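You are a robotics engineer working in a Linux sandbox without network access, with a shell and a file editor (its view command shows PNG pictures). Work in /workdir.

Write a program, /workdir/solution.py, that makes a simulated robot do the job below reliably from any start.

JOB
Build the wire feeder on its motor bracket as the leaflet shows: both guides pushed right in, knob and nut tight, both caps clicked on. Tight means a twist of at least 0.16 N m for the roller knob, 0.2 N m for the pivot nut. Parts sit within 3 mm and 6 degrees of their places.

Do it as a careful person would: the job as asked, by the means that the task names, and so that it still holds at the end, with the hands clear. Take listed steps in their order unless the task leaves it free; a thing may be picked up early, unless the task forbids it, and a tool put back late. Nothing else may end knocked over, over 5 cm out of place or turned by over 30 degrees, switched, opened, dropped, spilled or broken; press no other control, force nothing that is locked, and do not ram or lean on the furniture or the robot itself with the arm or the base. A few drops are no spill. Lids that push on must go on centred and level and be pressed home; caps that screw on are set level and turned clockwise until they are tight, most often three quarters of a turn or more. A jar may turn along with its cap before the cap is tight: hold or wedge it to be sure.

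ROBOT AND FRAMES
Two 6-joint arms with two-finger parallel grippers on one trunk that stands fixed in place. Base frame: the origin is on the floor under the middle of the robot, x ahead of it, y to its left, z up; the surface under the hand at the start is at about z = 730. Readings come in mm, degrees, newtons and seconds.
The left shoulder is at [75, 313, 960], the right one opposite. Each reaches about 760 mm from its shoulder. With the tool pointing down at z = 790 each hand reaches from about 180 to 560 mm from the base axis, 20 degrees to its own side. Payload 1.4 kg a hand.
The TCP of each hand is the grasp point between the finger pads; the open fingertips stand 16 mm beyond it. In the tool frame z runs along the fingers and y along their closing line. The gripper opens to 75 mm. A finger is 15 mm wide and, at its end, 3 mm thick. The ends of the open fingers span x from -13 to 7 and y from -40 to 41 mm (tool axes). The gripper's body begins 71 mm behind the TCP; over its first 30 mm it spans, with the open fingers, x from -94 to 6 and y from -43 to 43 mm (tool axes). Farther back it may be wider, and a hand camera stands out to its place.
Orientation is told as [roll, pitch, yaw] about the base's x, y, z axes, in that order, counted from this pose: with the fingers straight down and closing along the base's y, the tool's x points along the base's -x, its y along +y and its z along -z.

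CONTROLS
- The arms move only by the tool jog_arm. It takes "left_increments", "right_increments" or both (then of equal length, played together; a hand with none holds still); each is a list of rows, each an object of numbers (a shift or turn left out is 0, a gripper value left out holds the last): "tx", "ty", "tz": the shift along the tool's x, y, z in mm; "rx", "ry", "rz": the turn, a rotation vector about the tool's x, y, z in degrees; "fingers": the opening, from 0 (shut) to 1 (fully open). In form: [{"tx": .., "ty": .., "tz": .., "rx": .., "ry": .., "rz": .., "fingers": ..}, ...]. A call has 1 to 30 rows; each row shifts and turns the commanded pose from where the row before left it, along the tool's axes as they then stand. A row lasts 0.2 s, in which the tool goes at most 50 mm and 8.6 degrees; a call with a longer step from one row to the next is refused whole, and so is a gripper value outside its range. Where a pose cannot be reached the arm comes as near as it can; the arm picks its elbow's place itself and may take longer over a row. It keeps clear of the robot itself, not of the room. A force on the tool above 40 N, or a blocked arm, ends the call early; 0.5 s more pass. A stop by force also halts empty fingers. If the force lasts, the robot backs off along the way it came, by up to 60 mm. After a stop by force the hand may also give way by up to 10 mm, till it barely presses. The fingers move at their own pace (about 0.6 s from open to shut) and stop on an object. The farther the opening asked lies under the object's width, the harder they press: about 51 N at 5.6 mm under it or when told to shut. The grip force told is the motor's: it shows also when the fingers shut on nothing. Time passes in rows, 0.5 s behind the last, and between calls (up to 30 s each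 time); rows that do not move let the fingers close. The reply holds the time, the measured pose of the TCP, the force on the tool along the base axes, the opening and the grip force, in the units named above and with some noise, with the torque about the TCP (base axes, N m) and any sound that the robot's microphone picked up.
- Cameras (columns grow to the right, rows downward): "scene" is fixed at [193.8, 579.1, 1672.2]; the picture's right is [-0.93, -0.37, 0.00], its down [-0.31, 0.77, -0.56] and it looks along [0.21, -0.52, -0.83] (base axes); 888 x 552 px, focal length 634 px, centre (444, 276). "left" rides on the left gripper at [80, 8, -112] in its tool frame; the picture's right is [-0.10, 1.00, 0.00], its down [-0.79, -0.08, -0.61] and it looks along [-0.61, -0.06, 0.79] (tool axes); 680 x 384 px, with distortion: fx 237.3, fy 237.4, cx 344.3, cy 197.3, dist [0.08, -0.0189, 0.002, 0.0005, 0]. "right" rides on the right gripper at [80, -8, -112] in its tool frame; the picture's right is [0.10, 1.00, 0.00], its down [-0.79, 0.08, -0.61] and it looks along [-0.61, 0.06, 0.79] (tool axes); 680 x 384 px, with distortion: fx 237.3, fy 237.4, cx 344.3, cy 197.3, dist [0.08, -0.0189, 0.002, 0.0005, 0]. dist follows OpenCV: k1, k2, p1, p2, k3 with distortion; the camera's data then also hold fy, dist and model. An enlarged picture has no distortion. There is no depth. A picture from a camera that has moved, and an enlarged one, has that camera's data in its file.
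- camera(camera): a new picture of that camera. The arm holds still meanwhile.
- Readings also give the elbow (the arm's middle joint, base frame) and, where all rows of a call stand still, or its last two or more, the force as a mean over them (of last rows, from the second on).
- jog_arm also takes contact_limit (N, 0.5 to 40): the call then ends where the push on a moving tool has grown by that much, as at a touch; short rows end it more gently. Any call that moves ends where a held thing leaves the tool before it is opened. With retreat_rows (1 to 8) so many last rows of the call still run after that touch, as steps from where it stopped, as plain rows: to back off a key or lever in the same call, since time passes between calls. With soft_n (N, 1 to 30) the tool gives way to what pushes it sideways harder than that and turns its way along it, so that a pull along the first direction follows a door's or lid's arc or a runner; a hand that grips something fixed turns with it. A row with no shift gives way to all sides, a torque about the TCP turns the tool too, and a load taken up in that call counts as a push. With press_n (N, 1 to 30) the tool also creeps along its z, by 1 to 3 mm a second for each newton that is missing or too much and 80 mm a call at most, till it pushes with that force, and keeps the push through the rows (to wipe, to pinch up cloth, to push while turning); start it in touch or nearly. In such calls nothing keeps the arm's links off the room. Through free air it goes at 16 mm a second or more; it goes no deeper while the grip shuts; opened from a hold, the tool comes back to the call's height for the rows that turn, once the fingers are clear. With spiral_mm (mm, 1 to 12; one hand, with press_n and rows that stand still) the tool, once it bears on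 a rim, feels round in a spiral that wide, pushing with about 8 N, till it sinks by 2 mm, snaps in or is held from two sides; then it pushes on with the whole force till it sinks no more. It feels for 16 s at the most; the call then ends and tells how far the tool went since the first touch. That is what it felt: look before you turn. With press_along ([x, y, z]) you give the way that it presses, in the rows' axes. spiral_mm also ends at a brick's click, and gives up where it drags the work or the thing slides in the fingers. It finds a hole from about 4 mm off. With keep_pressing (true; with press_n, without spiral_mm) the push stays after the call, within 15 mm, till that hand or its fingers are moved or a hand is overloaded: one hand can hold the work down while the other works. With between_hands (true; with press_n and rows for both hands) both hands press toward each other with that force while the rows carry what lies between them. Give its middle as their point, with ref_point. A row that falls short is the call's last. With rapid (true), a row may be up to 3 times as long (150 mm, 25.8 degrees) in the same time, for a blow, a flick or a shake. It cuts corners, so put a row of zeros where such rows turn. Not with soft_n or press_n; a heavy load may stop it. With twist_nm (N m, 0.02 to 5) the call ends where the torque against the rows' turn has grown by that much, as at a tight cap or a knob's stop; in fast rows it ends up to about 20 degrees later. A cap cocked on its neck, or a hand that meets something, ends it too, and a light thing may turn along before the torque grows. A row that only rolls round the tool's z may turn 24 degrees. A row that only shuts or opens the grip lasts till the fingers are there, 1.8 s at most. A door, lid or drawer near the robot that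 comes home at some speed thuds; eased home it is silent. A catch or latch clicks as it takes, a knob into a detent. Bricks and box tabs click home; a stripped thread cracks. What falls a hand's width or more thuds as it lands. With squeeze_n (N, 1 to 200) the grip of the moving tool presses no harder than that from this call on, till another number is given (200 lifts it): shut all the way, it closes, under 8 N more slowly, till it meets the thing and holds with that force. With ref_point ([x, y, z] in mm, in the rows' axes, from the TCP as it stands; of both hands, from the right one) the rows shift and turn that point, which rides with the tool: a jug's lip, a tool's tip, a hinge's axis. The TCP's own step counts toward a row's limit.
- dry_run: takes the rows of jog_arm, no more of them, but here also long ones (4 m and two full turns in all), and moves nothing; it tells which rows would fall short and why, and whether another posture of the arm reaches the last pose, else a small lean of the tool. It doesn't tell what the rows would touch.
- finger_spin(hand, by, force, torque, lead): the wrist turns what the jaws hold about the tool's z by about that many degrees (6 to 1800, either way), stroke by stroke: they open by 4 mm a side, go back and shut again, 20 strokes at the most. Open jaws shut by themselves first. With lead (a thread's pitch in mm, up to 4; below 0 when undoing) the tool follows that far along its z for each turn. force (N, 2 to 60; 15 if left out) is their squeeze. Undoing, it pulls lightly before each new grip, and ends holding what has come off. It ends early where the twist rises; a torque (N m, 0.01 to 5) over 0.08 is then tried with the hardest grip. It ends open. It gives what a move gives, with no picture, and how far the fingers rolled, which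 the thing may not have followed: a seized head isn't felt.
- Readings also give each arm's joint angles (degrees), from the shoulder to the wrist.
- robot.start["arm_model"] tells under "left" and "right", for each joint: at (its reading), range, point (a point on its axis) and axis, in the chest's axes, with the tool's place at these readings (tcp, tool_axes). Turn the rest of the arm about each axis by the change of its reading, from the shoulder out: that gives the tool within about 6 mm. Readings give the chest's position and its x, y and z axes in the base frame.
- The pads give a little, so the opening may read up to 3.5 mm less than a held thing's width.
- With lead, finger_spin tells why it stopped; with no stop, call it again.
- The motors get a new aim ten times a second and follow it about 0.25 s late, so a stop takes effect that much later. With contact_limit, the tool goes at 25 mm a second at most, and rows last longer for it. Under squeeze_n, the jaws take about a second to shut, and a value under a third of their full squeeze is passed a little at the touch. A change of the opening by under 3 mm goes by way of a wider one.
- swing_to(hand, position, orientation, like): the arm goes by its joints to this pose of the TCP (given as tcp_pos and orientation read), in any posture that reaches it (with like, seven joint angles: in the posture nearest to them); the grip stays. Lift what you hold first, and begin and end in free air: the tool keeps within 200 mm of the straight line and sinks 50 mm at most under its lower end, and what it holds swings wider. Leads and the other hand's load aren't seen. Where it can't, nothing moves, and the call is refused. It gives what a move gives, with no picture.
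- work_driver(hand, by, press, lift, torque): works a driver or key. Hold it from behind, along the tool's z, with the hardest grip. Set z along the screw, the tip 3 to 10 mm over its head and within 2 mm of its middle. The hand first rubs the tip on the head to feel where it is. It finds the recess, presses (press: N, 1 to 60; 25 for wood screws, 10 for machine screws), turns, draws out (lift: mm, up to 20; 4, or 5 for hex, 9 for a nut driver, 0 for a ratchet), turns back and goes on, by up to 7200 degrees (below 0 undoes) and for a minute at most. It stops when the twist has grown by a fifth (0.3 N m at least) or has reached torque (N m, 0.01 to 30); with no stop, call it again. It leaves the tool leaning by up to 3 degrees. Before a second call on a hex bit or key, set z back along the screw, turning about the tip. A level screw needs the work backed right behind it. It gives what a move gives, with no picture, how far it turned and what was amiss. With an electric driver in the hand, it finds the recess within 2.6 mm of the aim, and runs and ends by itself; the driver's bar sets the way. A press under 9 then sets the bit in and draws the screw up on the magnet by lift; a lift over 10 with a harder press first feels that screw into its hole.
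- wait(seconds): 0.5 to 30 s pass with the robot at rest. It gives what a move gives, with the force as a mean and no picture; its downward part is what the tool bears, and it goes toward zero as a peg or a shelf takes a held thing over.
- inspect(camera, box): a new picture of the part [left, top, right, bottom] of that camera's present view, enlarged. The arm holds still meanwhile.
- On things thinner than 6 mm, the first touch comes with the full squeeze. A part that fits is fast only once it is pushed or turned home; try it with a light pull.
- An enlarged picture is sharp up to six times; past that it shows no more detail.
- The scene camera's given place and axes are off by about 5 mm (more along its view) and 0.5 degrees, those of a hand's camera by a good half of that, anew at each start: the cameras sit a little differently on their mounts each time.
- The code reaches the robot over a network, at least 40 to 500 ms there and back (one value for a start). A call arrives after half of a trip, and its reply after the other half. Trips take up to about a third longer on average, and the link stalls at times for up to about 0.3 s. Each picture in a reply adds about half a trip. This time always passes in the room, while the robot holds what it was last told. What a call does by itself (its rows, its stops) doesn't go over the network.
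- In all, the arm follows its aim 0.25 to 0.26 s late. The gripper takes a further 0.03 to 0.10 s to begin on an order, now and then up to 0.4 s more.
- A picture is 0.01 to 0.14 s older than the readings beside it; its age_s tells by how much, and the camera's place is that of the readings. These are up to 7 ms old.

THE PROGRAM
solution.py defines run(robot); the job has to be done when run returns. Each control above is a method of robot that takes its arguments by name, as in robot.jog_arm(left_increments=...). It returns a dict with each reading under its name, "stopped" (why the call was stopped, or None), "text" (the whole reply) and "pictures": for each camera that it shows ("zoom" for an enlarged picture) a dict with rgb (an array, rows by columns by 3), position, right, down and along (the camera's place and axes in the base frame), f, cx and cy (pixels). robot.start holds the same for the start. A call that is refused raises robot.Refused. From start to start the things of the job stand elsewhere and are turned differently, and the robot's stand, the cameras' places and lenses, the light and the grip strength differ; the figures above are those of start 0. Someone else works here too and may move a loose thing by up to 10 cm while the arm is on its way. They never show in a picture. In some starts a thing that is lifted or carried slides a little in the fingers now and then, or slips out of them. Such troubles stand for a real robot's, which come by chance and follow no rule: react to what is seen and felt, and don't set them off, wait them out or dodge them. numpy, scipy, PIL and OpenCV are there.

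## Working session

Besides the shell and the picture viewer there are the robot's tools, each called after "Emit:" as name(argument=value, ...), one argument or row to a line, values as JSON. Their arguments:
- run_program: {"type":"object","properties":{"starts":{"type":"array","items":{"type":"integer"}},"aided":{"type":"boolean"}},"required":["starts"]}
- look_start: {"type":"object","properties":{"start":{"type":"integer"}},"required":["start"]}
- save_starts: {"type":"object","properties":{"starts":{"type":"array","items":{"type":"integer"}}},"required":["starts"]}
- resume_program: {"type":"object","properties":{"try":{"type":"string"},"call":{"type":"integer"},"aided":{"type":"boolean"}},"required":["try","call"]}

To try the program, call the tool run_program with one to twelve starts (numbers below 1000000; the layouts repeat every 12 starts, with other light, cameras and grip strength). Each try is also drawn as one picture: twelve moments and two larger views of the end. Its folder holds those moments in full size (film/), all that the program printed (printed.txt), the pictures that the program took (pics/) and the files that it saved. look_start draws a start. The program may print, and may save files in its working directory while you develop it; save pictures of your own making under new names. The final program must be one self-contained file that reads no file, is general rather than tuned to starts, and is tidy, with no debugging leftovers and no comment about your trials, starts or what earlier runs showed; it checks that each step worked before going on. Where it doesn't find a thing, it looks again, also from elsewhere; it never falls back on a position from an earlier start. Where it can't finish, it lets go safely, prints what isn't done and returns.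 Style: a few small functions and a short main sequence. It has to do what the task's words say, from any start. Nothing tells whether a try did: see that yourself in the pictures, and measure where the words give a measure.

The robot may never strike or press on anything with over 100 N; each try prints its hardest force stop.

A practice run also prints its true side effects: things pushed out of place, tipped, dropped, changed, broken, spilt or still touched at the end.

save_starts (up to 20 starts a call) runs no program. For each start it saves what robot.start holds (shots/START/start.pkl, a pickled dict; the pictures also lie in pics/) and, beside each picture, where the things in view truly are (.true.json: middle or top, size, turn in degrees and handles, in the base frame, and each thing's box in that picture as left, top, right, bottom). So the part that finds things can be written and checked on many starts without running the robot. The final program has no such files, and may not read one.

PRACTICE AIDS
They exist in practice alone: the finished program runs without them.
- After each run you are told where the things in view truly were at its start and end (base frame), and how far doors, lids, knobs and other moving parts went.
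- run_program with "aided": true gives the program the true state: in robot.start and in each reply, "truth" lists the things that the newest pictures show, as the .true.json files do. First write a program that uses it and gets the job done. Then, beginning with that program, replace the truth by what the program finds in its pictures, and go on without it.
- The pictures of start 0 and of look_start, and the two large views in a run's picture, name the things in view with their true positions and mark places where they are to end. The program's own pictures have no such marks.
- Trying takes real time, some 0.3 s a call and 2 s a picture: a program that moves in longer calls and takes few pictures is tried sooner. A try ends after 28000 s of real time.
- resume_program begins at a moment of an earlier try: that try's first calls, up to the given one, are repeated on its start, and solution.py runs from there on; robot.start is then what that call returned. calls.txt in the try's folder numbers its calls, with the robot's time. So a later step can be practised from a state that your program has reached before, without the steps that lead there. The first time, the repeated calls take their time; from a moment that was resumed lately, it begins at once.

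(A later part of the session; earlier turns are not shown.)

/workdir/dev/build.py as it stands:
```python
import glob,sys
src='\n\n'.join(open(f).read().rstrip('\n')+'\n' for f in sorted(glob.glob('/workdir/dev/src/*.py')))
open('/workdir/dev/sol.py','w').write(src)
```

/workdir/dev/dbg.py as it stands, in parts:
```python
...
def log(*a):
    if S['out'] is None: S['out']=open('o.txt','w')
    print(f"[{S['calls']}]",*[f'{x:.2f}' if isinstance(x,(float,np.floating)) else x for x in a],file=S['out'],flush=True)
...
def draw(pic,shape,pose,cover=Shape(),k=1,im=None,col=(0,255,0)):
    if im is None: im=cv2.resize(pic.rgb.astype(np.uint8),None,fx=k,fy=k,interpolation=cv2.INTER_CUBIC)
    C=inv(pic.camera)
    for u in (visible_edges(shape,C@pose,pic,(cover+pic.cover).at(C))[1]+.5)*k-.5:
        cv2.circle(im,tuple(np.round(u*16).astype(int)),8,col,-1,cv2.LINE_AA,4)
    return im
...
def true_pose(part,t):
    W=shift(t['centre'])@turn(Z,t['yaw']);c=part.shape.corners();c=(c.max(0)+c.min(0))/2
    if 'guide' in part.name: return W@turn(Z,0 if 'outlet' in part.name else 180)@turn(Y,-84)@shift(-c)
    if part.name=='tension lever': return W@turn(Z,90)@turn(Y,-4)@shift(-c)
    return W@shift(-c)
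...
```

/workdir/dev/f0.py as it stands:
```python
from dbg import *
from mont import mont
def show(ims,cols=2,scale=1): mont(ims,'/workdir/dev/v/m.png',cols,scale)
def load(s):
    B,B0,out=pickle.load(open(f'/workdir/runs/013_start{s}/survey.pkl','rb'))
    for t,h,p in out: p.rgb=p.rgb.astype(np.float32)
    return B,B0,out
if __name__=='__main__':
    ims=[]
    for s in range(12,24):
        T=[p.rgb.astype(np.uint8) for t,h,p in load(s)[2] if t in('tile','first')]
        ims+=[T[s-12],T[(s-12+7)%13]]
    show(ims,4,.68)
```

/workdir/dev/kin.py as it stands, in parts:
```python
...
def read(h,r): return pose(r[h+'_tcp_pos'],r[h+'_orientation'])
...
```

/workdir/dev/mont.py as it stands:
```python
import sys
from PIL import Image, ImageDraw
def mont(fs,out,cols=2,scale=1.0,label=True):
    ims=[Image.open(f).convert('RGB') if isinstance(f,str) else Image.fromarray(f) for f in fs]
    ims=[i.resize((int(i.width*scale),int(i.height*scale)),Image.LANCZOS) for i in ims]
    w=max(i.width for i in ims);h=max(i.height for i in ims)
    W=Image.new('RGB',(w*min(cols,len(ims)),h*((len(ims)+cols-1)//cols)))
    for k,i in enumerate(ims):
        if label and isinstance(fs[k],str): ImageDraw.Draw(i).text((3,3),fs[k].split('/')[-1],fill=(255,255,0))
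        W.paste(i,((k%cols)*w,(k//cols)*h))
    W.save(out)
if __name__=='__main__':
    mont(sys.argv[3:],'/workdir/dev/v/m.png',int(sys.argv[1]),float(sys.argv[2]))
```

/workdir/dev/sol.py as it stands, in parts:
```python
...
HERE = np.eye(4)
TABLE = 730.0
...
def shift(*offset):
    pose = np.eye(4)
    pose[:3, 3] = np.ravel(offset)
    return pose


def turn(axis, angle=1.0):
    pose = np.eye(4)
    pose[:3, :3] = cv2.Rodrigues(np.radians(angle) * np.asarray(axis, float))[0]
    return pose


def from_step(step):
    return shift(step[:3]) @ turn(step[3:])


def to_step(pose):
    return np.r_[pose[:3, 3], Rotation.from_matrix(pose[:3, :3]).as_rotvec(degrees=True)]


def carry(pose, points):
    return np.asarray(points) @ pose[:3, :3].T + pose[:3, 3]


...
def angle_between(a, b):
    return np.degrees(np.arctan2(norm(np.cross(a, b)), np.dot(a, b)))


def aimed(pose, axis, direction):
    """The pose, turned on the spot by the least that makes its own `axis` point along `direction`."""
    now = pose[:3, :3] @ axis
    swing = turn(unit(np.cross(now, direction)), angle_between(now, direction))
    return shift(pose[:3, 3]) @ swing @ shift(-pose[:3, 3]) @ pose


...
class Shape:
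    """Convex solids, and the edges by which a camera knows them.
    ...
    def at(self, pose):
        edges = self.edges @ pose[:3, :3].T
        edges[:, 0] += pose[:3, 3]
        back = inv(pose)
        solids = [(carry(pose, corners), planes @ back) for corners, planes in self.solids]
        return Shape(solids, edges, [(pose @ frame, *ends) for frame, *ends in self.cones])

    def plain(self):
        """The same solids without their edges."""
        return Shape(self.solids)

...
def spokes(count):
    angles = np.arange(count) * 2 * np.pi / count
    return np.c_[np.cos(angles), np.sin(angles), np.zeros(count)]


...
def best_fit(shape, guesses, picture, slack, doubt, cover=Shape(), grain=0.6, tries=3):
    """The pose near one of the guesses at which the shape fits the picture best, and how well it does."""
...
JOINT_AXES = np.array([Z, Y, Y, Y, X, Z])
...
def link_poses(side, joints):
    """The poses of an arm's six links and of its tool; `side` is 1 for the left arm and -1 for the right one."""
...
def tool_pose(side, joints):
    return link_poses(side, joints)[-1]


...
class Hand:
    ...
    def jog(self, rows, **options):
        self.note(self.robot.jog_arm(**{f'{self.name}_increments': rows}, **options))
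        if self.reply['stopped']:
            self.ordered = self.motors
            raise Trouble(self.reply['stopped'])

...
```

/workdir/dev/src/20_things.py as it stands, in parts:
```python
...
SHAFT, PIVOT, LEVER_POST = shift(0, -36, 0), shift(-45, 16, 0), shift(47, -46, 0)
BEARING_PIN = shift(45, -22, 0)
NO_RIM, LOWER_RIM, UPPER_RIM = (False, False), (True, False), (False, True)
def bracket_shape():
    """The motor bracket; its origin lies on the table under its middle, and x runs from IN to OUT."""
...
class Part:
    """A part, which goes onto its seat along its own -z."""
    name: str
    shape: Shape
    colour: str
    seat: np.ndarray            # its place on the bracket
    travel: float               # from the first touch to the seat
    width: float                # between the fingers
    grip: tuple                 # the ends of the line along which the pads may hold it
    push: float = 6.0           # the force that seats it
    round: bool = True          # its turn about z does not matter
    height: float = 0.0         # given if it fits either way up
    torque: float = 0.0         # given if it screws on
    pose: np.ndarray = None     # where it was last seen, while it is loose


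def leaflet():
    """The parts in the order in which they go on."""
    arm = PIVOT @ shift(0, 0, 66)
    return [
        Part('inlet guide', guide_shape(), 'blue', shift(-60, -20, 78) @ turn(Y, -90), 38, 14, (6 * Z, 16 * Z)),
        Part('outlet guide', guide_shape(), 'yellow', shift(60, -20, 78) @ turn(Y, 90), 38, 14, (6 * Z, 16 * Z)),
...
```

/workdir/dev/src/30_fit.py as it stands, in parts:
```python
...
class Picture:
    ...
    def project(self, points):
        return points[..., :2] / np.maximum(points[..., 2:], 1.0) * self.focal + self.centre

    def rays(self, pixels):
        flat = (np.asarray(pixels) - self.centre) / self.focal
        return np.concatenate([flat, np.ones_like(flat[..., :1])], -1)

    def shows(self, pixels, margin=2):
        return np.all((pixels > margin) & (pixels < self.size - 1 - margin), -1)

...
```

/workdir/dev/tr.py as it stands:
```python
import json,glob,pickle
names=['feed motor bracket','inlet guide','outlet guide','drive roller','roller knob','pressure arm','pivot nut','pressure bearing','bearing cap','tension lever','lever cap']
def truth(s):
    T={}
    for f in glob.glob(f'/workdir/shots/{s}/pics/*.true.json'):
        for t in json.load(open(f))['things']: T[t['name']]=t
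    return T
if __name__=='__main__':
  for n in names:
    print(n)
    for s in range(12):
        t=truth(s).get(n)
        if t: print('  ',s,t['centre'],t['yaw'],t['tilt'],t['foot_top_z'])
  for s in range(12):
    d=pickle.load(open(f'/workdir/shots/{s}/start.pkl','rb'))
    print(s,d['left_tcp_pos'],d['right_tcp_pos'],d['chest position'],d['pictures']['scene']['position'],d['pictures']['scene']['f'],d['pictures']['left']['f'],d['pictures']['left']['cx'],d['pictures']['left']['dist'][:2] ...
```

View /workdir/dev/v/m.png

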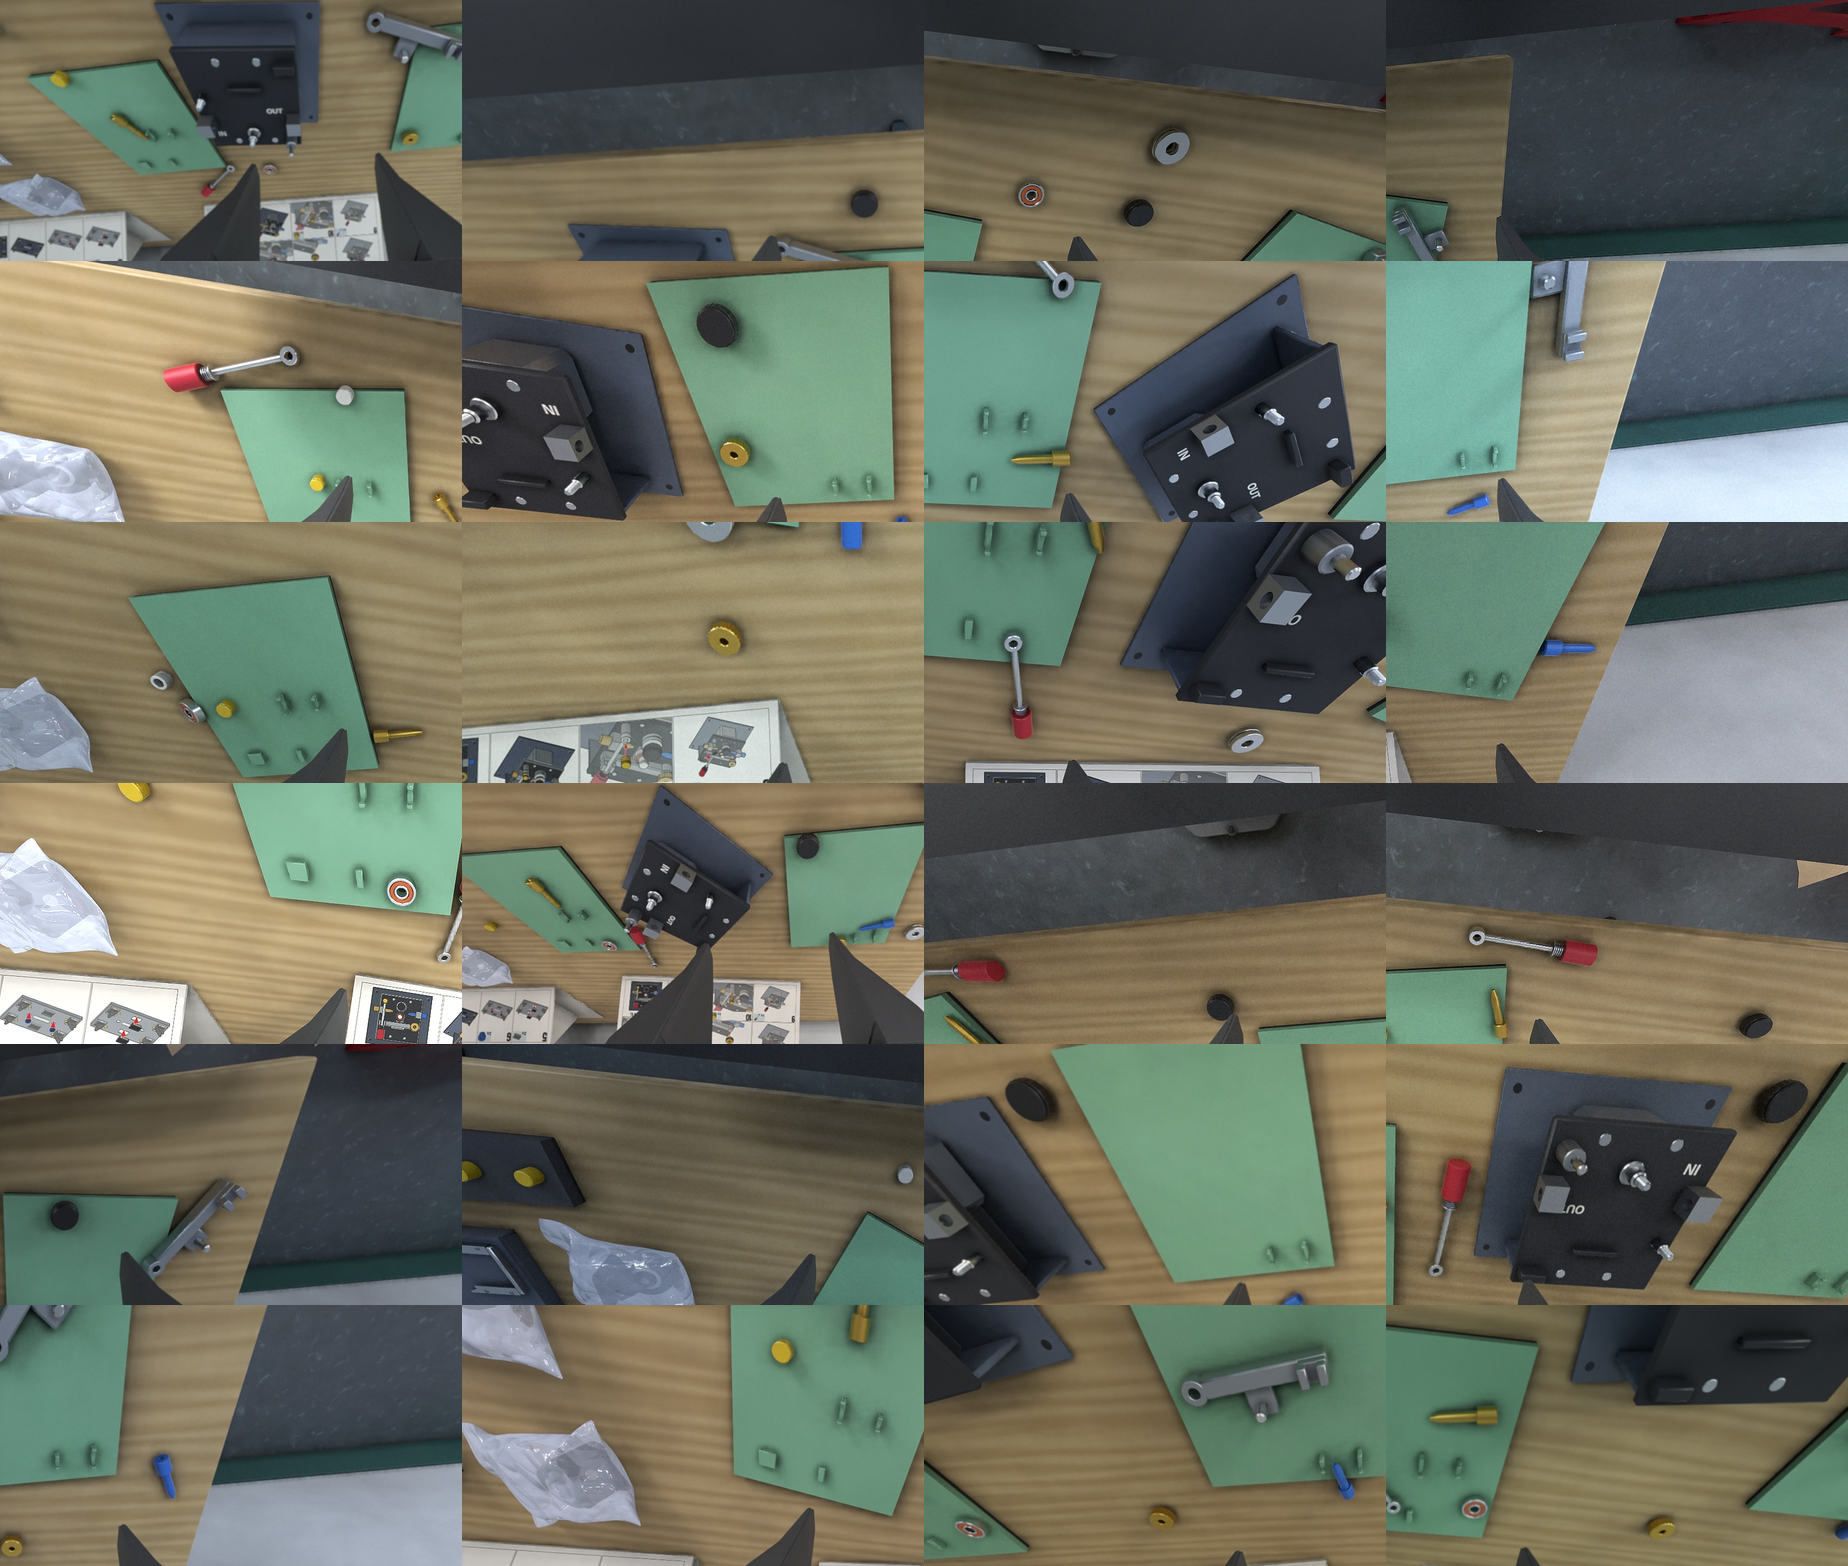

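```bash
cd /workdir/dev && cat > c2.py <<'E'
from dbg import *
def sightings(run):
    J=[json.loads(l) for l in open(f'{run}/jog.txt')];out={'left':[],'right':[]};M={}
    for l in open(f'{run}/o.txt'):
        w=l.split()
        if len(w)>2 and w[1] in('mount','bracket') and w[2] in out:
            n=int(w[0][1:-1]);d=pickle.load(open(f'{run}/fit/{n:04d}.pkl','rb'));h=w[2]
            if w[1]=='mount': M[h]=inv(d['T'])@d['camera'];continue
            j=[j for j in J if j[0]<n and j[1]==h][-1]
            out[h].append((np.array(j[6]),M[h]@inv(d['camera'])@d['T'],np.array(j[5])-j[6]))
    return out,M
def grav(side,q):
    F=link_poses(side,q);ms=[(1,1.5,(0,0,132)),(2,1.0,(122,0,55)),(3,.45,(0,0,-55)),(4,.4,(0,0,-20)),(5,.7,(-10,0,-75))];t=np.zeros(6)
    for j in range(6):
        for l,m,c in ms:
            if l>=j: t[j]+=(F[j][:3,:3]@JOINT_AXES[j])@np.cross((carry(F[l],c)-F[j][:3,3])/1000,[0,0,-9.8*m])
    return t
if __name__=='__main__':
  D=[]
  for s in range(12,24):
    o,M=sightings(f'../runs/013_start{s}');t=tr.truth(s%12)['feed motor bracket'];B=shift(*t['centre'][:2],800)@turn(Z,t['yaw'])
    for h in o:
        side=1 if h=='left' else -1;G=[grav(side,q) for q,_,_ in o[h]]
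        def f(x,g=np.zeros(21)):
            return np.ravel([to_step(inv(B@turn(Z,x[15]))@shift(x[12:15])@tool_pose(side,q+x[:6]+g[:6]*gr+g[6:12]*np.clip(lag/.25,-1,1)+g[15:21]*np.tanh(gr/.05))@shift(g[12:15])@M[h]@from_step(x[6:12])@inv(M[h])@T@shift(70*Z))*[1,1,1,3,3,3] for (q,T,lag),gr in zip(o[h],G)])
        r=least_squares(lambda x:np.r_[f(np.r_[x,np.zeros(10)]),x/10],np.zeros(6));x0=np.r_[r.x,np.zeros(10)];f0=f(x0)
        A=np.array([(f(x0+e*1e-3)-f0)/1e-3 for e in np.eye(16)]).T;Gm=np.array([(f(x0,e*1e-3)-f0)/1e-3 for e in np.eye(21)]).T
        D.append((A,Gm,f0-A@x0))
  for name,sg,gg in (('joints',[5]*6+[1e-3]*9+[.4],[1e-4]*21),('+mount',[5]*6+[1]*3+[.5]*3+[.4]*4,[1e-4]*21),('+base',[5]*6+[1]*3+[.5]*3+[20]*3+[.4],[1e-4]*21),('+glob',[5]*6+[1]*3+[.5]*3+[.4]*4,[2]*21),('+both',[5]*6+[1]*3+[.5]*3+[20]*3+[.4],[2]*21)):
    H=np.diag(1/np.square(gg));b=np.zeros(21);P=[]
    for A,G,y in D:
        K=inv(A.T@A+np.diag(.25/np.square(sg)))@A.T;R=np.eye(len(y))-A@K;H+=G.T@R@G;b-=G.T@R@y;P.append((K,R))
    g=np.linalg.solve(H,b);res=np.array([R@(y+G@g) for (A,G,y),(K,R) in zip(D,P)]);Xs=np.array([-K@(y+G@g) for (A,G,y),(K,R) in zip(D,P)])
    print(name,res.reshape(-1,6).std(0),'\n mean',Xs.mean(0),'\n sd',Xs.std(0),'\n g',g)
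    if name=='+glob': print(Xs[:8,:6])
E
python3 c2.py
```

```text
joints [1.36 1.39 1.86 0.77 0.89 0.51] 
 mean [ 0.1  -0.3   0.67 -0.36 -0.12 -0.41  0.    0.   -0.   -0.    0.    0.   -0.   -0.    0.    0.05] 
 sd [0.75 1.3  1.71 2.33 1.12 1.91 0.   0.   0.   0.   0.   0.   0.   0.   0.   0.63] 
 g [ 0.  0.  0.  0.  0. -0. -0.  0. -0.  0. -0.  0. -0.  0. -0.  0. -0.  0.  0.  0. -0.]
+mount [1.   0.97 1.33 0.58 0.64 0.46] 
 mean [ 0.1  -0.11  0.62 -0.44 -0.13 -0.43  0.    0.41 -0.76 -0.04  0.01  0.02 -0.08 -0.02  0.2   0.03] 
 sd [0.73 0.87 1.14 2.18 1.13 1.89 0.34 0.62 0.8  0.21 0.09 0.25 1.56 1.23 0.21 0.62] 
 g [ 0.  0.  0.  0. -0.  0. -0.  0. -0.  0.  0.  0.  0. -0. -0.  0. -0.  0.  0. -0.  0.]
+base [0.63 0.51 0.61 0.45 0.48 0.47] 
 mean [ 0.08  0.1   0.9  -0.9  -0.14 -0.44 -0.    0.08 -0.25 -0.04  0.01  0.02 -1.02  0.04  3.4   0.  ] 
 sd [0.34 0.27 0.63 2.02 1.13 1.87 0.17 0.6  0.64 0.18 0.11 0.18 9.19 2.97 2.59 0.02] 
 g [ 0.  0.  0.  0.  0.  0. -0. -0.  0. -0.  0.  0.  0. -0. -0.  0.  0.  0.  0.  0.  0.]
+glob [0.89 0.89 1.24 0.55 0.61 0.39] 
 mean [ 0.11 -0.39 -0.68 -0.41 -0.16 -0.48  0.01  0.03 -0.01  0.02  0.01  0.01 -0.02 -0.01  0.01 -0.01] 
 sd [0.74 0.89 1.17 2.18 1.12 1.9  0.35 0.6  0.9  0.22 0.09 0.25 1.51 1.19 0.19 0.62] 
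 g [ 0.    0.06  0.35  0.55  0.43 -0.15 -0.15 -0.03 -0.05  0.04 -0.04 -0.01  0.07 -0.05 -0.52  0.   -0.38 -0.65 -0.09 -0.01 -0.01]
[[-2.   -1.03  0.61 -4.36  2.54  0.67]
 [ 0.37 -0.18 -1.12  0.22 -1.91 -0.72]
 [-0.2  -0.89 -0.08 -1.17  0.37 -1.19]
 [-0.35 -0.49 -0.57 -0.47  0.55  0.12]
 [-1.02 -2.2   1.67 -4.04  0.08  4.68]
 [-0.39  0.18 -1.58  1.93 -1.86 -1.48]
 [ 0.13  1.04 -2.44  1.83  1.88 -0.47]
 [ 0.86 -1.6   1.11 -4.65  1.34  1.7 ]]
+both [0.49 0.38 0.57 0.39 0.44 0.39] 
 mean [ 0.12 -0.35  0.34 -0.26 -0.17 -0.49  0.01  0.02 -0.02 -0.    0.02  0.02 -0.93 -0.28 -0.66 -0.  ] 
 sd [0.36 0.3  0.59 1.97 1.13 1.86 0.17 0.59 0.45 0.19 0.1  0.18 9.21 3.1  2.37 0.02] 
 g [ 0.    0.05 -0.05  0.36  0.   -0.05 -0.15 -0.02 -0.01  0.02 -0.03 -0.02  0.17 -0.07 -0.66  0.   -0.34  0.33  0.06  0.07  0.01]
```

```bash
cd /workdir/dev && cat > c3.py <<'E'
from c2 import *
D=[]
for s in range(12,24):
    o,M=sightings(f'../runs/013_start{s}');t=tr.truth(s%12)['feed motor bracket'];B=shift(*t['centre'][:2],800)@turn(Z,t['yaw'])
    for h in o:
        side=1 if h=='left' else -1;G=[grav(side,q) for q,_,_ in o[h]]
        def f(x,g=np.zeros(21)):
            R=[]
            for (q,T,lag),gr in zip(o[h],G):
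                F=link_poses(side,q+x[:6]+g[:6]*gr+g[6:12]*np.clip(lag/.25,-1,1)+g[15:21]*np.tanh(gr/.05))
                d=x[12:15]+sum(F[k][:3,:3]@x[16+3*k:19+3*k] for k in range(5))
                R.append(to_step(inv(B@turn(Z,x[15]))@shift(d)@F[-1]@shift(g[12:15])@M[h]@from_step(x[6:12])@inv(M[h])@T@shift(70*Z))*[1,1,1,3,3,3])
            return np.ravel(R)
        r=least_squares(lambda x:np.r_[f(np.r_[x[:6],np.zeros(6),x[6:],np.zeros(16)]),x[:6]/3],np.zeros(9));x0=np.r_[r.x[:6],np.zeros(25)];f0=f(x0)
        A=np.array([(f(x0+e*1e-3)-f0)/1e-3 for e in np.eye(31)]).T;Gm=np.array([(f(x0,e*1e-3)-f0)/1e-3 for e in np.eye(21)]).T
        D.append((A,Gm,f0-A@x0))
for k in range(-1,5):
  for gg in ([1e-4]*21,[1]*21):
    sg=np.array([1,1,1,3,3,3]+[.5]*3+[.3]*3+[.4]*4+[1e-3]*15);sg[slice(12,15) if k<0 else slice(16+3*k,19+3*k)]=10
    H=np.diag(.25/np.square(gg));b=np.zeros(21);P=[]
    for A,G,y in D:
        K=inv(A.T@A+np.diag(.25/np.square(sg)))@A.T;R=np.eye(len(y))-A@K;H+=G.T@R@G;b-=G.T@R@y;P.append((K,R))
    g=np.linalg.solve(H,b);res=np.array([R@(y+G@g) for (A,G,y),(K,R) in zip(D,P)]);Xs=np.array([-K@(y+G@g) for (A,G,y),(K,R) in zip(D,P)])
    t=Xs[:,sg==10];c=np.linalg.lstsq(Xs[:,3:5],t,rcond=None)[0]
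    print(k,res.reshape(-1,6).std(0),'sd',Xs.std(0)[:6],t.std(0),'coef',c.ravel(),'left',(t-Xs[:,3:5]@c).std(0))
    if gg[0]==1 and k in(2,3): print('   g',g)
E
python3 c3.py
```

```text
-1 [0.64 0.53 0.61 0.46 0.48 0.47] sd [0.28 0.25 0.56 2.02 1.13 1.87] [8.83 2.77 2.23] coef [ 3.56 -0.36 -1.22 -0.9  -1.71 -0.71] left [2.88 1.96 2.19]
-1 [0.5  0.4  0.57 0.4  0.44 0.39] sd [0.29 0.27 0.52 1.96 1.12 1.86] [8.83 2.89 2.04] coef [ 4.21 -0.54 -0.51 -0.44 -1.88 -0.06] left [2.36 1.93 1.75]
0 [0.77 0.76 0.64 0.43 0.46 0.48] sd [0.67 0.32 0.69 1.92 1.15 1.84] [7.   2.28 2.18] coef [ 2.74  0.01 -0.93 -0.49 -0.28 -0.97] left [3.54 2.27 2.54]
0 [0.69 0.66 0.6  0.36 0.43 0.42] sd [0.68 0.32 0.6  1.89 1.14 1.85] [6.91 2.31 1.98] coef [ 3.38  0.04 -0.17  0.18 -0.29 -0.29] left [2.78 2.28 1.95]
1 [0.81 0.78 1.45 0.48 0.49 0.47] sd [0.64 0.13 0.2  2.13 1.13 1.84] [3.77 2.83 2.26] coef [ 1.86  0.19  0.7   0.54 -0.47 -0.13] left [1.18 2.72 1.43]
1 [0.69 0.68 1.37 0.42 0.48 0.41] sd [0.67 0.13 0.22 2.13 1.12 1.85] [3.88 3.08 2.14] coef [ 1.72  0.12  0.87  0.33 -0.55  0.16] left [1.13 2.99 1.25]
2 [0.84 0.87 0.7  0.45 0.54 0.48] sd [0.66 0.44 0.09 1.57 1.14 1.85] [3.44 2.36 3.86] coef [ 2.08  0.1   2.32  0.16 -0.45  0.28] left [1.21 2.3  1.56]
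2 [0.75 0.74 0.66 0.38 0.48 0.41] sd [0.67 0.43 0.08 1.54 1.14 1.86] [3.42 2.31 3.8 ] coef [ 2.21 -0.06  2.26  0.27 -0.55  0.07] left [1.08 2.25 1.44]
   g [ 0.    0.03  0.18  0.36  0.43 -0.01 -0.13 -0.03 -0.02  0.02 -0.03 -0.03  0.13 -0.06 -0.73  0.   -0.23 -0.7   0.01 -0.02  0.  ]
3 [0.79 0.74 1.13 0.43 0.46 0.48] sd [0.67 1.26 1.15 2.16 1.14 1.83] [8.63 2.12 5.05] coef [ 3.7   0.02 -2.41 -0.87 -0.38  0.09] left [2.98 2.08 2.7 ]
3 [0.69 0.68 1.06 0.37 0.46 0.42] sd [0.72 1.35 1.17 2.19 1.13 1.86] [8.85 2.67 5.55] coef [ 3.62  0.06 -2.16 -1.08 -0.22  0.56] left [2.84 2.65 2.54]
   g [ 0.    0.06  0.47  0.72  0.11 -0.04 -0.13 -0.03 -0.08  0.01 -0.03 -0.02  0.08 -0.04 -0.56  0.   -0.29 -2.44 -0.16  0.03 -0.  ]
4 [0.72 0.7  1.25 0.4  0.45 0.5 ] sd [0.71 0.84 0.84 2.15 1.16 1.84] [7.47 2.28 3.97] coef [ 2.98 -0.07 -1.76 -0.97 -0.91  0.35] left [2.69 2.04 1.34]
4 [0.53 0.57 1.13 0.32 0.41 0.44] sd [0.72 0.94 0.87 2.15 1.15 1.84] [7.75 2.41 4.44] coef [ 3.21 -0.12 -1.76 -0.97 -0.97  0.79] left [2.5  2.15 1.6 ]
```

```bash
cd /workdir/dev && cat > src/37_colour.py <<'E'
# ---------------------------------------------------------------------------------------------- colours

COLOURS = ('wood', 'green', 'grey', 'yellow', 'red', 'blue')


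def colour_map(picture):
    """For each pixel its place in COLOURS. The camera's colour cast is taken from the wood."""
    logs = np.log(cv2.GaussianBlur(picture.rgb, (0, 0), 1.0) + 6)
    red, blue = logs[..., 0] - logs[..., 1], logs[..., 2] - logs[..., 1]
    wood = (np.abs(red - 0.17) < 0.16) & (np.abs(blue + 0.42) < 0.2)
    if wood.mean() > 0.1:
        red, blue = red - np.median(red[wood]) + 0.17, blue - np.median(blue[wood]) - 0.42
    rules = {'blue': (blue > 0.3) & (blue - red > 0.75), 'red': red > 0.5 + 0.3 * np.maximum(-0.7 - blue, 0),
             'yellow': blue < -0.68, 'green': red + 0.5 * blue < -0.27, 'grey': blue - 0.4 * red > -0.22}
    return np.select(list(rules.values()), [COLOURS.index(name) for name in rules]).astype(np.uint8)
E
python3 build.py; cat > f1.py <<'E'
from f0 import *
PAL=np.array([(150,120,80),(60,150,80),(255,255,255),(255,255,0),(255,0,0),(0,0,255)],np.uint8)
if __name__=='__main__':
  ims=[]
  for s in range(12,24):
    seen=set()
    for n in tr.names[1:]:
        p=[p for t,h,p in load(s)[2] if t==n][0]
        ims.append(cv2.resize(np.hstack([p.rgb.astype(np.uint8)[:,148:532],PAL[colour_map(p)][:,148:532]]),(192,96),interpolation=cv2.INTER_AREA))
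  show(ims,10)
E
python3 f1.py
```

```text
(no output)
```

View /workdir/dev/v/m.png

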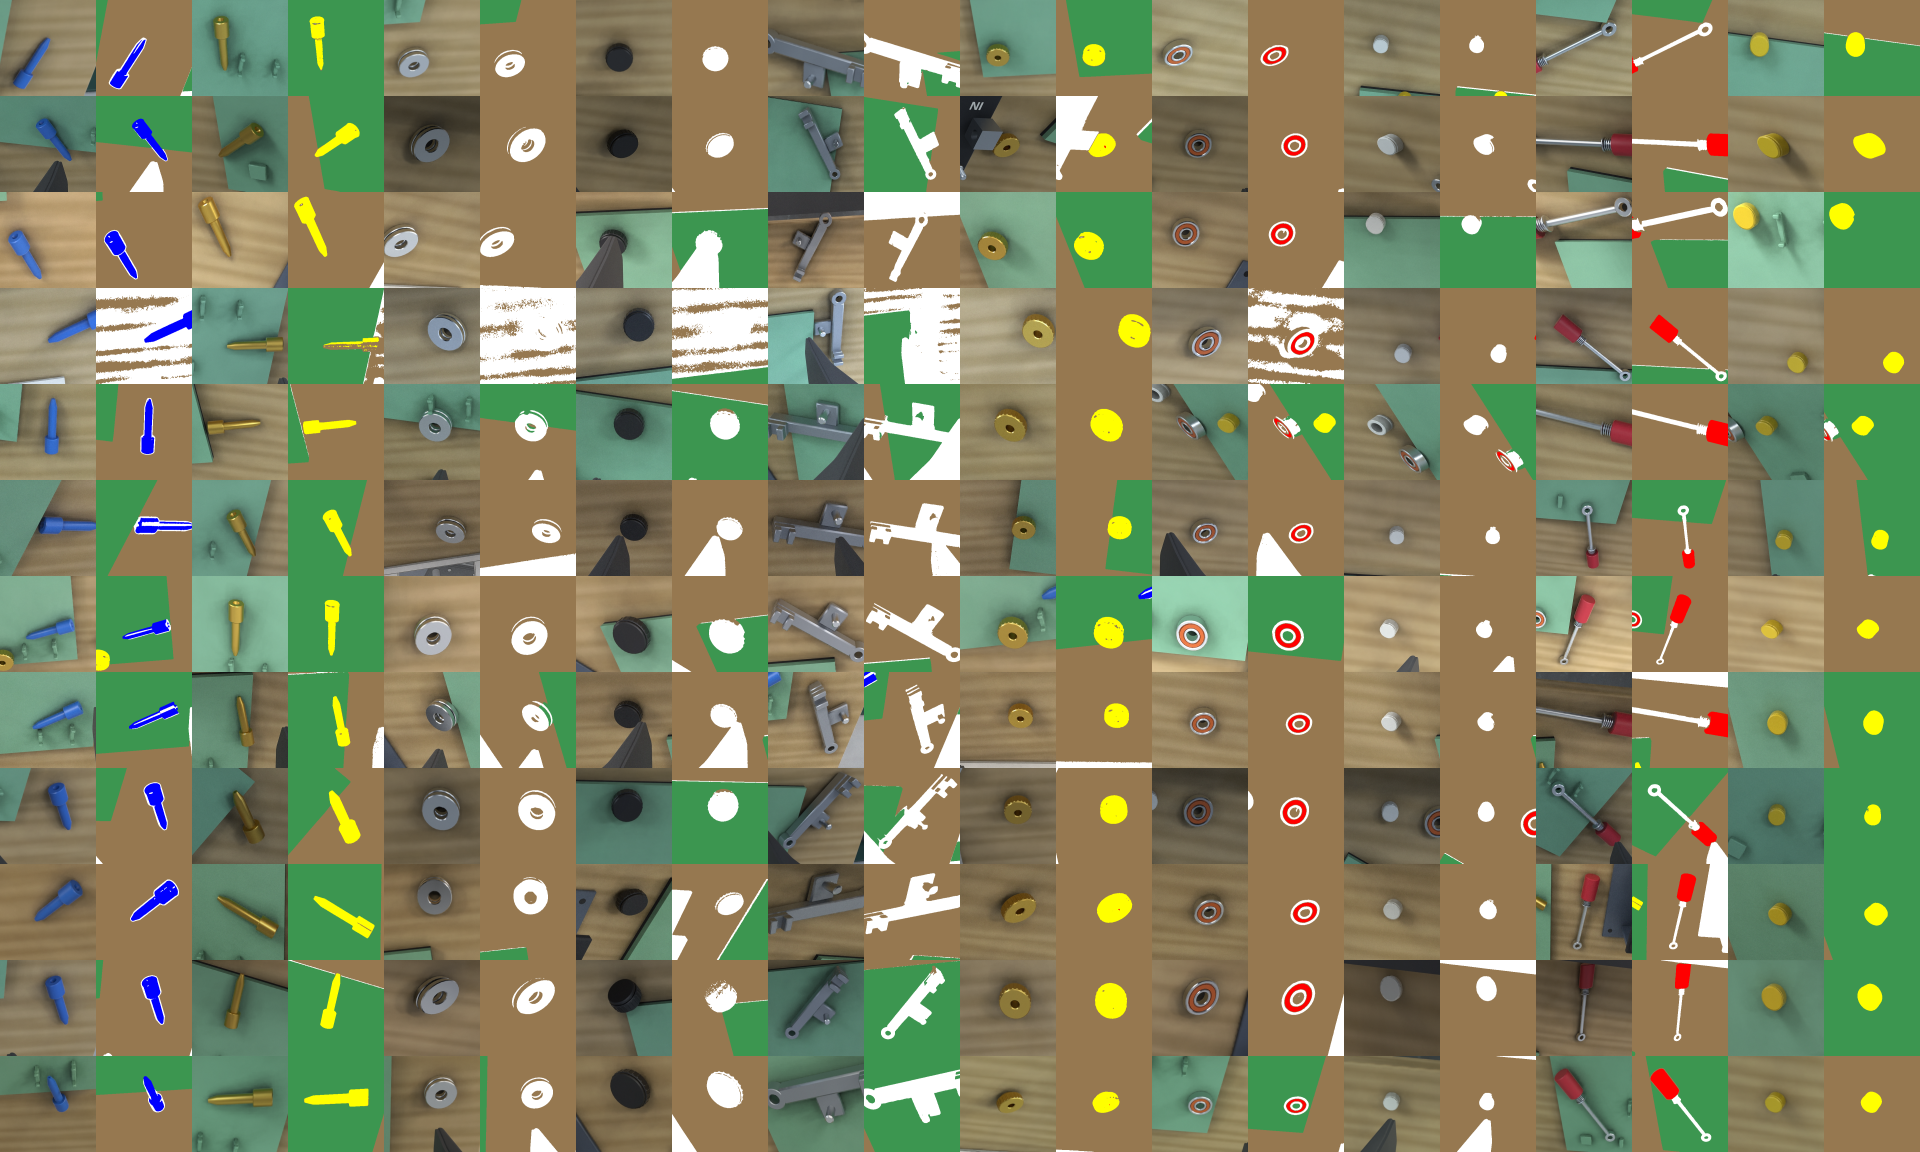

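```bash
cd /workdir/dev && cat > f2.py <<'E'
from f0 import *
for s in range(12,24):
  for H in ('left','right'):
    W=[];G=[]
    for t,h,p in load(s)[2]:
        if h!=H: continue
        l=np.log(cv2.GaussianBlur(p.rgb,(0,0),1.)[::3,::3]+6);r,b=l[...,0]-l[...,1],l[...,2]-l[...,1]
        w=(r>-.03)&(r<.4)&(b-r<-.22)&(b>-.8);g=(r<-.15)&(b<.05)&(l[...,1]>4.2)
        f=lambda m:[np.median(r[m]),np.median(b[m]),np.exp(np.median(l[...,1][m])),m.mean()] if m.mean()>.1 else [np.nan]*4
        W.append(f(w));G.append(f(g))
    W=np.array(W);G=np.array(G)
    print(s,H[0],'wood',np.nanmean(W,0)[:3],np.nanstd(W,0)[:3],'green',np.nanmean(G,0)[:2],np.nanstd(G,0)[:2],'diff',np.nanmean(G-W,0)[:2])
    if s==15 and H=='left': print(np.c_[W,G])
E
python3 f2.py
```

```text
12 l wood [  0.09  -0.26 133.46] [0.   0.01 9.47] green [-0.36 -0.14] [0. 0.] diff [-0.45  0.12]
12 r wood [  0.06  -0.24 141.75] [0.   0.01 9.01] green [-0.4  -0.13] [0. 0.] diff [-0.46  0.11]
13 l wood [  0.08  -0.25 110.81] [0.  0.  8.5] green [-0.39 -0.14] [0. 0.] diff [-0.48  0.11]
13 r wood [  0.1   -0.26 107.63] [ 0.    0.01 10.07] green [-0.38 -0.16] [0. 0.] diff [-0.48  0.11]
14 l wood [  0.16  -0.3  138.65] [ 0.    0.01 20.71] green [-0.29 -0.19] [0.   0.01] diff [-0.45  0.12]
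14 r wood [  0.13  -0.28 143.15] [ 0.    0.01 19.13] green [-0.32 -0.17] [0. 0.] diff [-0.45  0.11]
15 l wood [  0.06  -0.19 148.92] [ 0.    0.   10.93] green [-0.39 -0.08] [0.01 0.  ] diff [-0.44  0.11]
[[  0.06  -0.19 132.86   0.36  -0.4   -0.08 166.85   0.25]
 [  0.06  -0.19 145.33   0.4     nan    nan    nan    nan]
 [  0.06  -0.19 141.86   0.2     nan    nan    nan    nan]
 [  0.06  -0.19 133.07   0.7     nan    nan    nan    nan]
 [  0.06  -0.19 134.86   0.65  -0.39  -0.08 167.56   0.11]
 [  0.06  -0.19 160.59   0.23  -0.39  -0.08 191.27   0.34]
 [  0.06  -0.19 145.61   0.31  -0.38  -0.08 187.4    0.28]
 [  0.06  -0.19 167.02   0.13  -0.38  -0.08 187.24   0.25]
 [  0.06  -0.18 155.37   0.18  -0.38  -0.08 174.53   0.45]
 [  0.06  -0.19 151.24   0.45    nan    nan    nan    nan]
 [  0.06  -0.19 148.04   0.28    nan    nan    nan    nan]
 [  0.06  -0.19 157.47   0.68    nan    nan    nan    nan]
 [  0.06  -0.2  162.63   0.95    nan    nan    nan    nan]]
15 r wood [  0.08  -0.21 130.63] [0.   0.01 9.8 ] green [-0.37 -0.11] [0. 0.] diff [-0.45  0.1 ]
16 l wood [  0.08  -0.27 127.91] [ 0.    0.01 13.67] green [-0.38 -0.15] [0.   0.01] diff [-0.46  0.11]
16 r wood [  0.09  -0.27 126.74] [0.   0.01 8.94] green [-0.38 -0.17] [0.   0.01] diff [-0.47  0.1 ]
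17 l wood [  0.13  -0.25 115.29] [0.   0.01 8.21] green [-0.33 -0.14] [0. 0.] diff [-0.46  0.11]
17 r wood [  0.11  -0.23 123.91] [0.   0.01 5.05] green [-0.36 -0.14] [0. 0.] diff [-0.47  0.1 ]
18 l wood [  0.15  -0.28 140.58] [0.   0.01 9.16] green [-0.29 -0.17] [0.01 0.01] diff [-0.44  0.12]
18 r wood [  0.13  -0.28 166.46] [ 0.    0.01 10.28] green [-0.32 -0.17] [0. 0.] diff [-0.44  0.11]
19 l wood [  0.14  -0.29 129.71] [ 0.01  0.01 11.6 ] green [-0.31 -0.18] [0.01 0.01] diff [-0.46  0.11]
19 r wood [  0.13  -0.29 129.75] [ 0.    0.01 13.63] green [-0.33 -0.19] [0. 0.] diff [-0.46  0.1 ]
20 l wood [  0.1   -0.24 106.47] [ 0.    0.   12.09] green [-0.37 -0.13] [0. 0.] diff [-0.47  0.11]
20 r wood [ 0.08 -0.21 95.4 ] [0.   0.01 3.43] green [-0.4  -0.11] [0. 0.] diff [-0.47  0.1 ]
21 l wood [  0.16  -0.33 122.57] [ 0.    0.   11.15] green [-0.3  -0.22] [0. 0.] diff [-0.46  0.11]
21 r wood [  0.14  -0.31 111.8 ] [0.   0.01 6.96] green [-0.33 -0.21] [0.01 0.  ] diff [-0.47  0.11]
22 l wood [  0.1   -0.23 110.3 ] [ 0.    0.01 14.  ] green [-0.36 -0.13] [0. 0.] diff [-0.47  0.1 ]
22 r wood [  0.14  -0.27 105.09] [ 0.    0.01 12.71] green [-0.32 -0.18] [0. 0.] diff [-0.47  0.1 ]
23 l wood [  0.14  -0.32 120.33] [0.   0.01 7.71] green [-0.32 -0.21] [0. 0.] diff [-0.46  0.11]
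23 r wood [  0.08  -0.31 126.27] [0.   0.01 6.98] green [-0.38 -0.2 ] [0.01 0.  ] diff [-0.46  0.11]
```

```bash
cd /workdir/dev && cat > src/37_colour.py <<'E'
# ---------------------------------------------------------------------------------------------- knowing the parts

WOOD, GREEN, GREY, YELLOW, RED, BLUE, HIDDEN = range(7)


def colour_map(picture, cover):
    """The colour of each pixel, or HIDDEN behind the cover. The camera's cast is taken from the wood and the boards."""
    logs = np.log(cv2.GaussianBlur(picture.rgb, (0, 0), 1.0) + 6)
    tints = logs[..., ::2] - logs[..., 1:2]
    casts = np.vstack([tints[::4, ::4].reshape(-1, 2) - usual for usual in ((0.11, -0.26), (-0.35, -0.155))])
    casts = casts[np.abs(casts).max(1) < 0.13]
    red, blue = np.moveaxis(tints - (np.median(casts, 0) if len(casts) > 1000 else 0), 2, 0)
    rules = {HIDDEN: picture.silhouette(cover + picture.cover, 3), BLUE: (blue > 0.28) & (blue - red > 0.68),
             RED: red > 0.4 + 0.3 * np.maximum(-0.55 - blue, 0), YELLOW: blue < -0.5,
             GREEN: red + 0.5 * blue < -0.24, GREY: blue - 0.4 * red > -0.12}
    return np.select(list(rules.values()), list(rules), WOOD).astype(np.uint8)


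def blobs(picture, colours, crowding):
    """Colour, place and area (mm2) of the patches that may be parts; `crowding` limits that colour round them."""
    scale = picture.focal / carry(inv(picture.camera), picture.on_level(picture.size / 2, TABLE))[2]
    for colour in (BLUE, RED, YELLOW, GREY):
        mask = (colours == colour).astype(np.float32)
        if colour == GREY:
            mask = (cv2.GaussianBlur(mask, (0, 0), 3 * scale) > 0.6) & (cv2.blur(mask, (int(70 * scale),) * 2) < crowding)
        mask = cv2.morphologyEx(mask.astype(np.uint8), cv2.MORPH_CLOSE, np.ones((int(8 * scale),) * 2))
        _, _, stats, middles = cv2.connectedComponentsWithStats(mask)
        for count, middle in zip(stats[1:, cv2.CC_STAT_AREA], middles[1:]):
            place = picture.on_level(middle, TABLE + 14)
            area = count * (carry(inv(picture.camera), place)[2] / picture.focal) ** 2
            if 25 < area < 4000 and 140 < place[0] < 740 and abs(place[1]) < 600:
                yield colour, place, area


def about(point, rotation):
    return shift(point) @ rotation @ shift(-point)


def resting_turns(part):
    """The ways in which the part can lie on a flat table, but for its turn about the vertical."""
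    hull = ConvexHull(part.shape.corners())
    heights = -(hull.equations[:, :3] @ part.middle + hull.equations[:, 3])
    downs = []
    for height, down in sorted(zip(heights, hull.equations[:, :3]), key=lambda face: face[1][2]):
        steady = np.max(hull.equations @ [*(part.middle + height * down), 1]) < 1e-3 and height < 17
        down = np.array([np.hypot(*down[:2]), 0, down[2]]) if part.round else down
        if steady and not (part.height and down[2] > 0.1) and all(angle_between(down, other) > 20 for other in downs):
            downs.append(down)
    return [aimed(HERE, down + 1e-6 * X, -Z) for down in downs]


def laid(part, rotation, place):
    """The part's pose with this rotation, its mark over `place` and its lowest point level with that."""
    mark, lowest = carry(rotation, part.mark), carry(rotation, part.shape.corners())[:, 2].min()
    return shift(place - [mark[0], mark[1], lowest]) @ rotation


def guesses_at(part, eye, place, floor):
    """The poses in which the part may lie or lean on the floor, if the eye sees its mark in line with the place."""
    size = np.ptp(part.shape.corners(), axis=0).max()
    leaning = [turn(Y, tilt) for tilt in (22, 45, 158)[:2 if part.height else 3]] if size < 40 else []
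    for rest in resting_turns(part) + leaning:
        count = 1 + int((12 + 0.35 * size) * (np.hypot(*rest[:2, 2]) if part.round else 1))
        for heading in np.arange(count) * 360 / count:
            pose = laid(part, turn(Z, heading) @ rest, floor * Z)
            mark = carry(pose, part.mark)
            yield shift(eye + (place - eye) * (mark[2] - eye[2]) / (place[2] - eye[2]) - mark) @ pose


def likeness(part, pose, picture, colours):
    """How much more of the part's colour there is inside its outline than just outside (0 to 1)."""
    inside, wider = (picture.silhouette(part.shape.at(pose), margin) & (colours != HIDDEN) for margin in (0, 4))
    own = np.isin(colours, (part.colour, GREY if part.colour == RED else part.colour))
    return np.clip((own[inside].sum() / (inside.sum() + 50) - own[wider & ~inside].sum() / (wider.sum() - inside.sum() + 1)) / 0.6, 0, 1)


def settle(part, pose, picture, slack, cover):
    """Fits a loose part from the pose and from a few that lean and turn a little otherwise."""
    size = np.ptp(part.shape.corners(), axis=0).max()
    middle = carry(pose, part.middle)
    leans = [HERE] + [turn(axis, angle) for axis in spokes(6) for angle in (7, 14)]
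    guesses = [about(middle, turn(Z, heading) @ lean) @ pose for heading in ((0, -4, 4) if size > 40 else [0]) for lean in leans]
    return best_fit(part.shape, guesses, picture, slack, (6, 6, 6, 8, 8, 0.001 if part.round else 8), cover, 0.4 + size / 200, 4)


def recognise(part, picture, place, cover, colours, floor=TABLE + 5, slack=12):
    """The pose in which the part fits best at a blob, and how sure that is (0 to 1)."""
    size = np.ptp(part.shape.corners(), axis=0).max()
    guesses = list(guesses_at(part, picture.camera[:3, 3], place, floor))
    doubt = (6, 6, 6, 8, 8, 0.001 if part.round else 8)
    fit = best_fit(part.shape, guesses, picture, slack + size / 6, doubt, cover, 0.5 + size / 100, 5)
    if fit[1] > 0.15:
        fit = max(fit, settle(part, fit[0], picture, 5, cover), key=lambda fit: fit[1])
    pose, quality = fit
    afloat = max(0, abs(carry(pose, part.shape.corners())[:, 2].min() - floor) - 10)
    return pose, quality * likeness(part, pose, picture, colours) * np.exp(-(afloat / 12) ** 2)
E
python3 - <<'E'
s=open('src/30_fit.py').read()
a=s.index('    def rays');b=s.index('    def shows')
s=s[:a]+'''    def on_level(self, pixel, height):
        """The point at this height that the pixel shows."""
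        ray = self.camera[:3, :3] @ [*(pixel - self.centre), self.focal]
        return self.camera[:3, 3] + ray * (height - self.camera[2, 3]) / min(ray[2], -1)

    def silhouette(self, shape, margin):
        """The pixels that show the shape or come within `margin` mm of it."""
        mask = np.zeros(self.rgb.shape[:2], np.uint8)
        for corners, _ in shape.solids:
            seen = carry(inv(self.camera), corners)
            if seen[:, 2].min() > 5:
                outline = cv2.convexHull(self.project(seen).round().astype(np.int32))
                cv2.fillConvexPoly(mask, outline, 1)
                cv2.polylines(mask, [outline], True, 1, 1 + int(2 * margin * self.focal / seen[:, 2].max()))
        return mask > 0

'''+s[b:]
open('src/30_fit.py','w').write(s)
s=open('src/20_things.py').read()
for c in('blue','yellow','grey','red'): s=s.replace(f"'{c}'",c.upper())
s=s.replace('colour: str','colour: int').replace("BEARING_PIN = ","WOOD, GREEN, GREY, YELLOW, RED, BLUE, HIDDEN = range(7)\nBEARING_PIN = ")
s=s.replace('''while it is loose
''','''while it is loose

    def __post_init__(self):
        middles = [corners.mean(0) for corners, _ in self.shape.solids]
        volumes = [ConvexHull(corners).volume for corners, _ in self.shape.solids]
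        self.middle = np.average(middles, 0, volumes)
        self.mark = middles[np.argmax(volumes)] if self.colour == RED else self.middle
''')
open('src/20_things.py','w').write(s)
s=open('src/37_colour.py').read().replace('WOOD, GREEN, GREY, YELLOW, RED, BLUE, HIDDEN = range(7)\n\n\n','');open('src/37_colour.py','w').write(s)
E
python3 build.py; cat > f3.py <<'E'
from f0 import *
P={p.name:p for p in leaflet()};BS=bracket_shape()
def crop(p,shape,T,cover=Shape(),w=190,txt=''):
    u=p.project(carry(inv(p.camera)@T,shape.corners()));c=(u.max(0)+u.min(0))/2;k=min(4,w/(np.ptp(u,axis=0).max()*1.2+10))
    im=cv2.getRectSubPix(draw(p,shape,T,cover,k=k),(w,int(w*.85)),tuple(map(float,c*k)));cv2.putText(im,txt,(2,12),0,.4,(255,255,0),1);return im
if __name__=='__main__':
  for p in P.values(): print(p.name,[np.round(r[2,:3],2).tolist() for r in resting_turns(p)],len(list(guesses_at(p,1000*Z,740*Z,735))))
  ims=[];R=[];tm={}
  for s in range(12,24):
    B,B0,out=load(s);cover=BS.plain().at(B)
    for n in tr.names[1:]:
        part=P[n];p=[p for t,h,p in out if t==n][0];col=colour_map(p,cover);c=carry(true_pose(part,tr.truth(s%12)[n]),part.mark)
        bl=sorted([b for b in blobs(p,col,1) if b[0]==part.colour],key=lambda b:norm(b[1]-c));place=bl[0][1] if bl else c
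        t=time.process_time();T,q=recognise(part,p,place,cover,col);tm[n]=time.process_time()-t;R.append((s,n,T,q))
        ims.append(crop(p,part.shape,T,cover,txt=f'{q:.2f} l{likeness(part,T,p,col):.1f} z{carry(T,part.shape.corners())[:,2].min():.0f} t{angle_between(T[:3,2],Z):.0f}'))
  print(np.array(list(tm.values())));pickle.dump(R,open('f3.pkl','wb'))
  show(ims,10)
E
time python3 f3.py
```

```text
inlet guide [[-0.99, 0.0, 0.1]] 31
outlet guide [[-0.99, 0.0, 0.1]] 31
drive roller [[-0.0, 0.0, 1.0], [-1.0, 0.0, 0.0]] 49
roller knob [[-0.0, 0.0, 1.0], [-0.71, 0.0, 0.7], [-1.0, 0.0, 0.0], [-0.0, 0.0, -1.0]] 74
pressure arm [[-0.0, 0.0, 1.0], [-0.03, -1.0, 0.0], [0.16, -0.12, -0.98]] 153
pivot nut [[-0.0, 0.0, 1.0], [-0.68, 0.0, 0.73], [-1.0, 0.0, 0.0], [-0.0, 0.0, -1.0]] 69
pressure bearing [[-0.0, 0.0, 1.0], [-1.0, 0.0, 0.0]] 46
bearing cap [[-0.0, 0.0, 1.0], [-1.0, 0.0, 0.0], [-0.0, 0.0, -1.0]] 45
tension lever [[0.07, 0.01, 1.0], [0.03, -0.56, 0.83], [0.03, 0.56, 0.83], [0.02, -0.83, 0.56], [0.02, 0.83, 0.56], [0.02, 0.98, 0.2], [0.02, -0.98, 0.2]] 371
lever cap [[-0.0, 0.0, 1.0], [-1.0, 0.0, 0.0], [-0.0, 0.0, -1.0]] 45
[0.36 0.36 0.32 0.39 0.67 0.35 0.31 0.27 0.92 0.27]
real	0m57.483s
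user	0m57.111s
sys	0m0.259s
```

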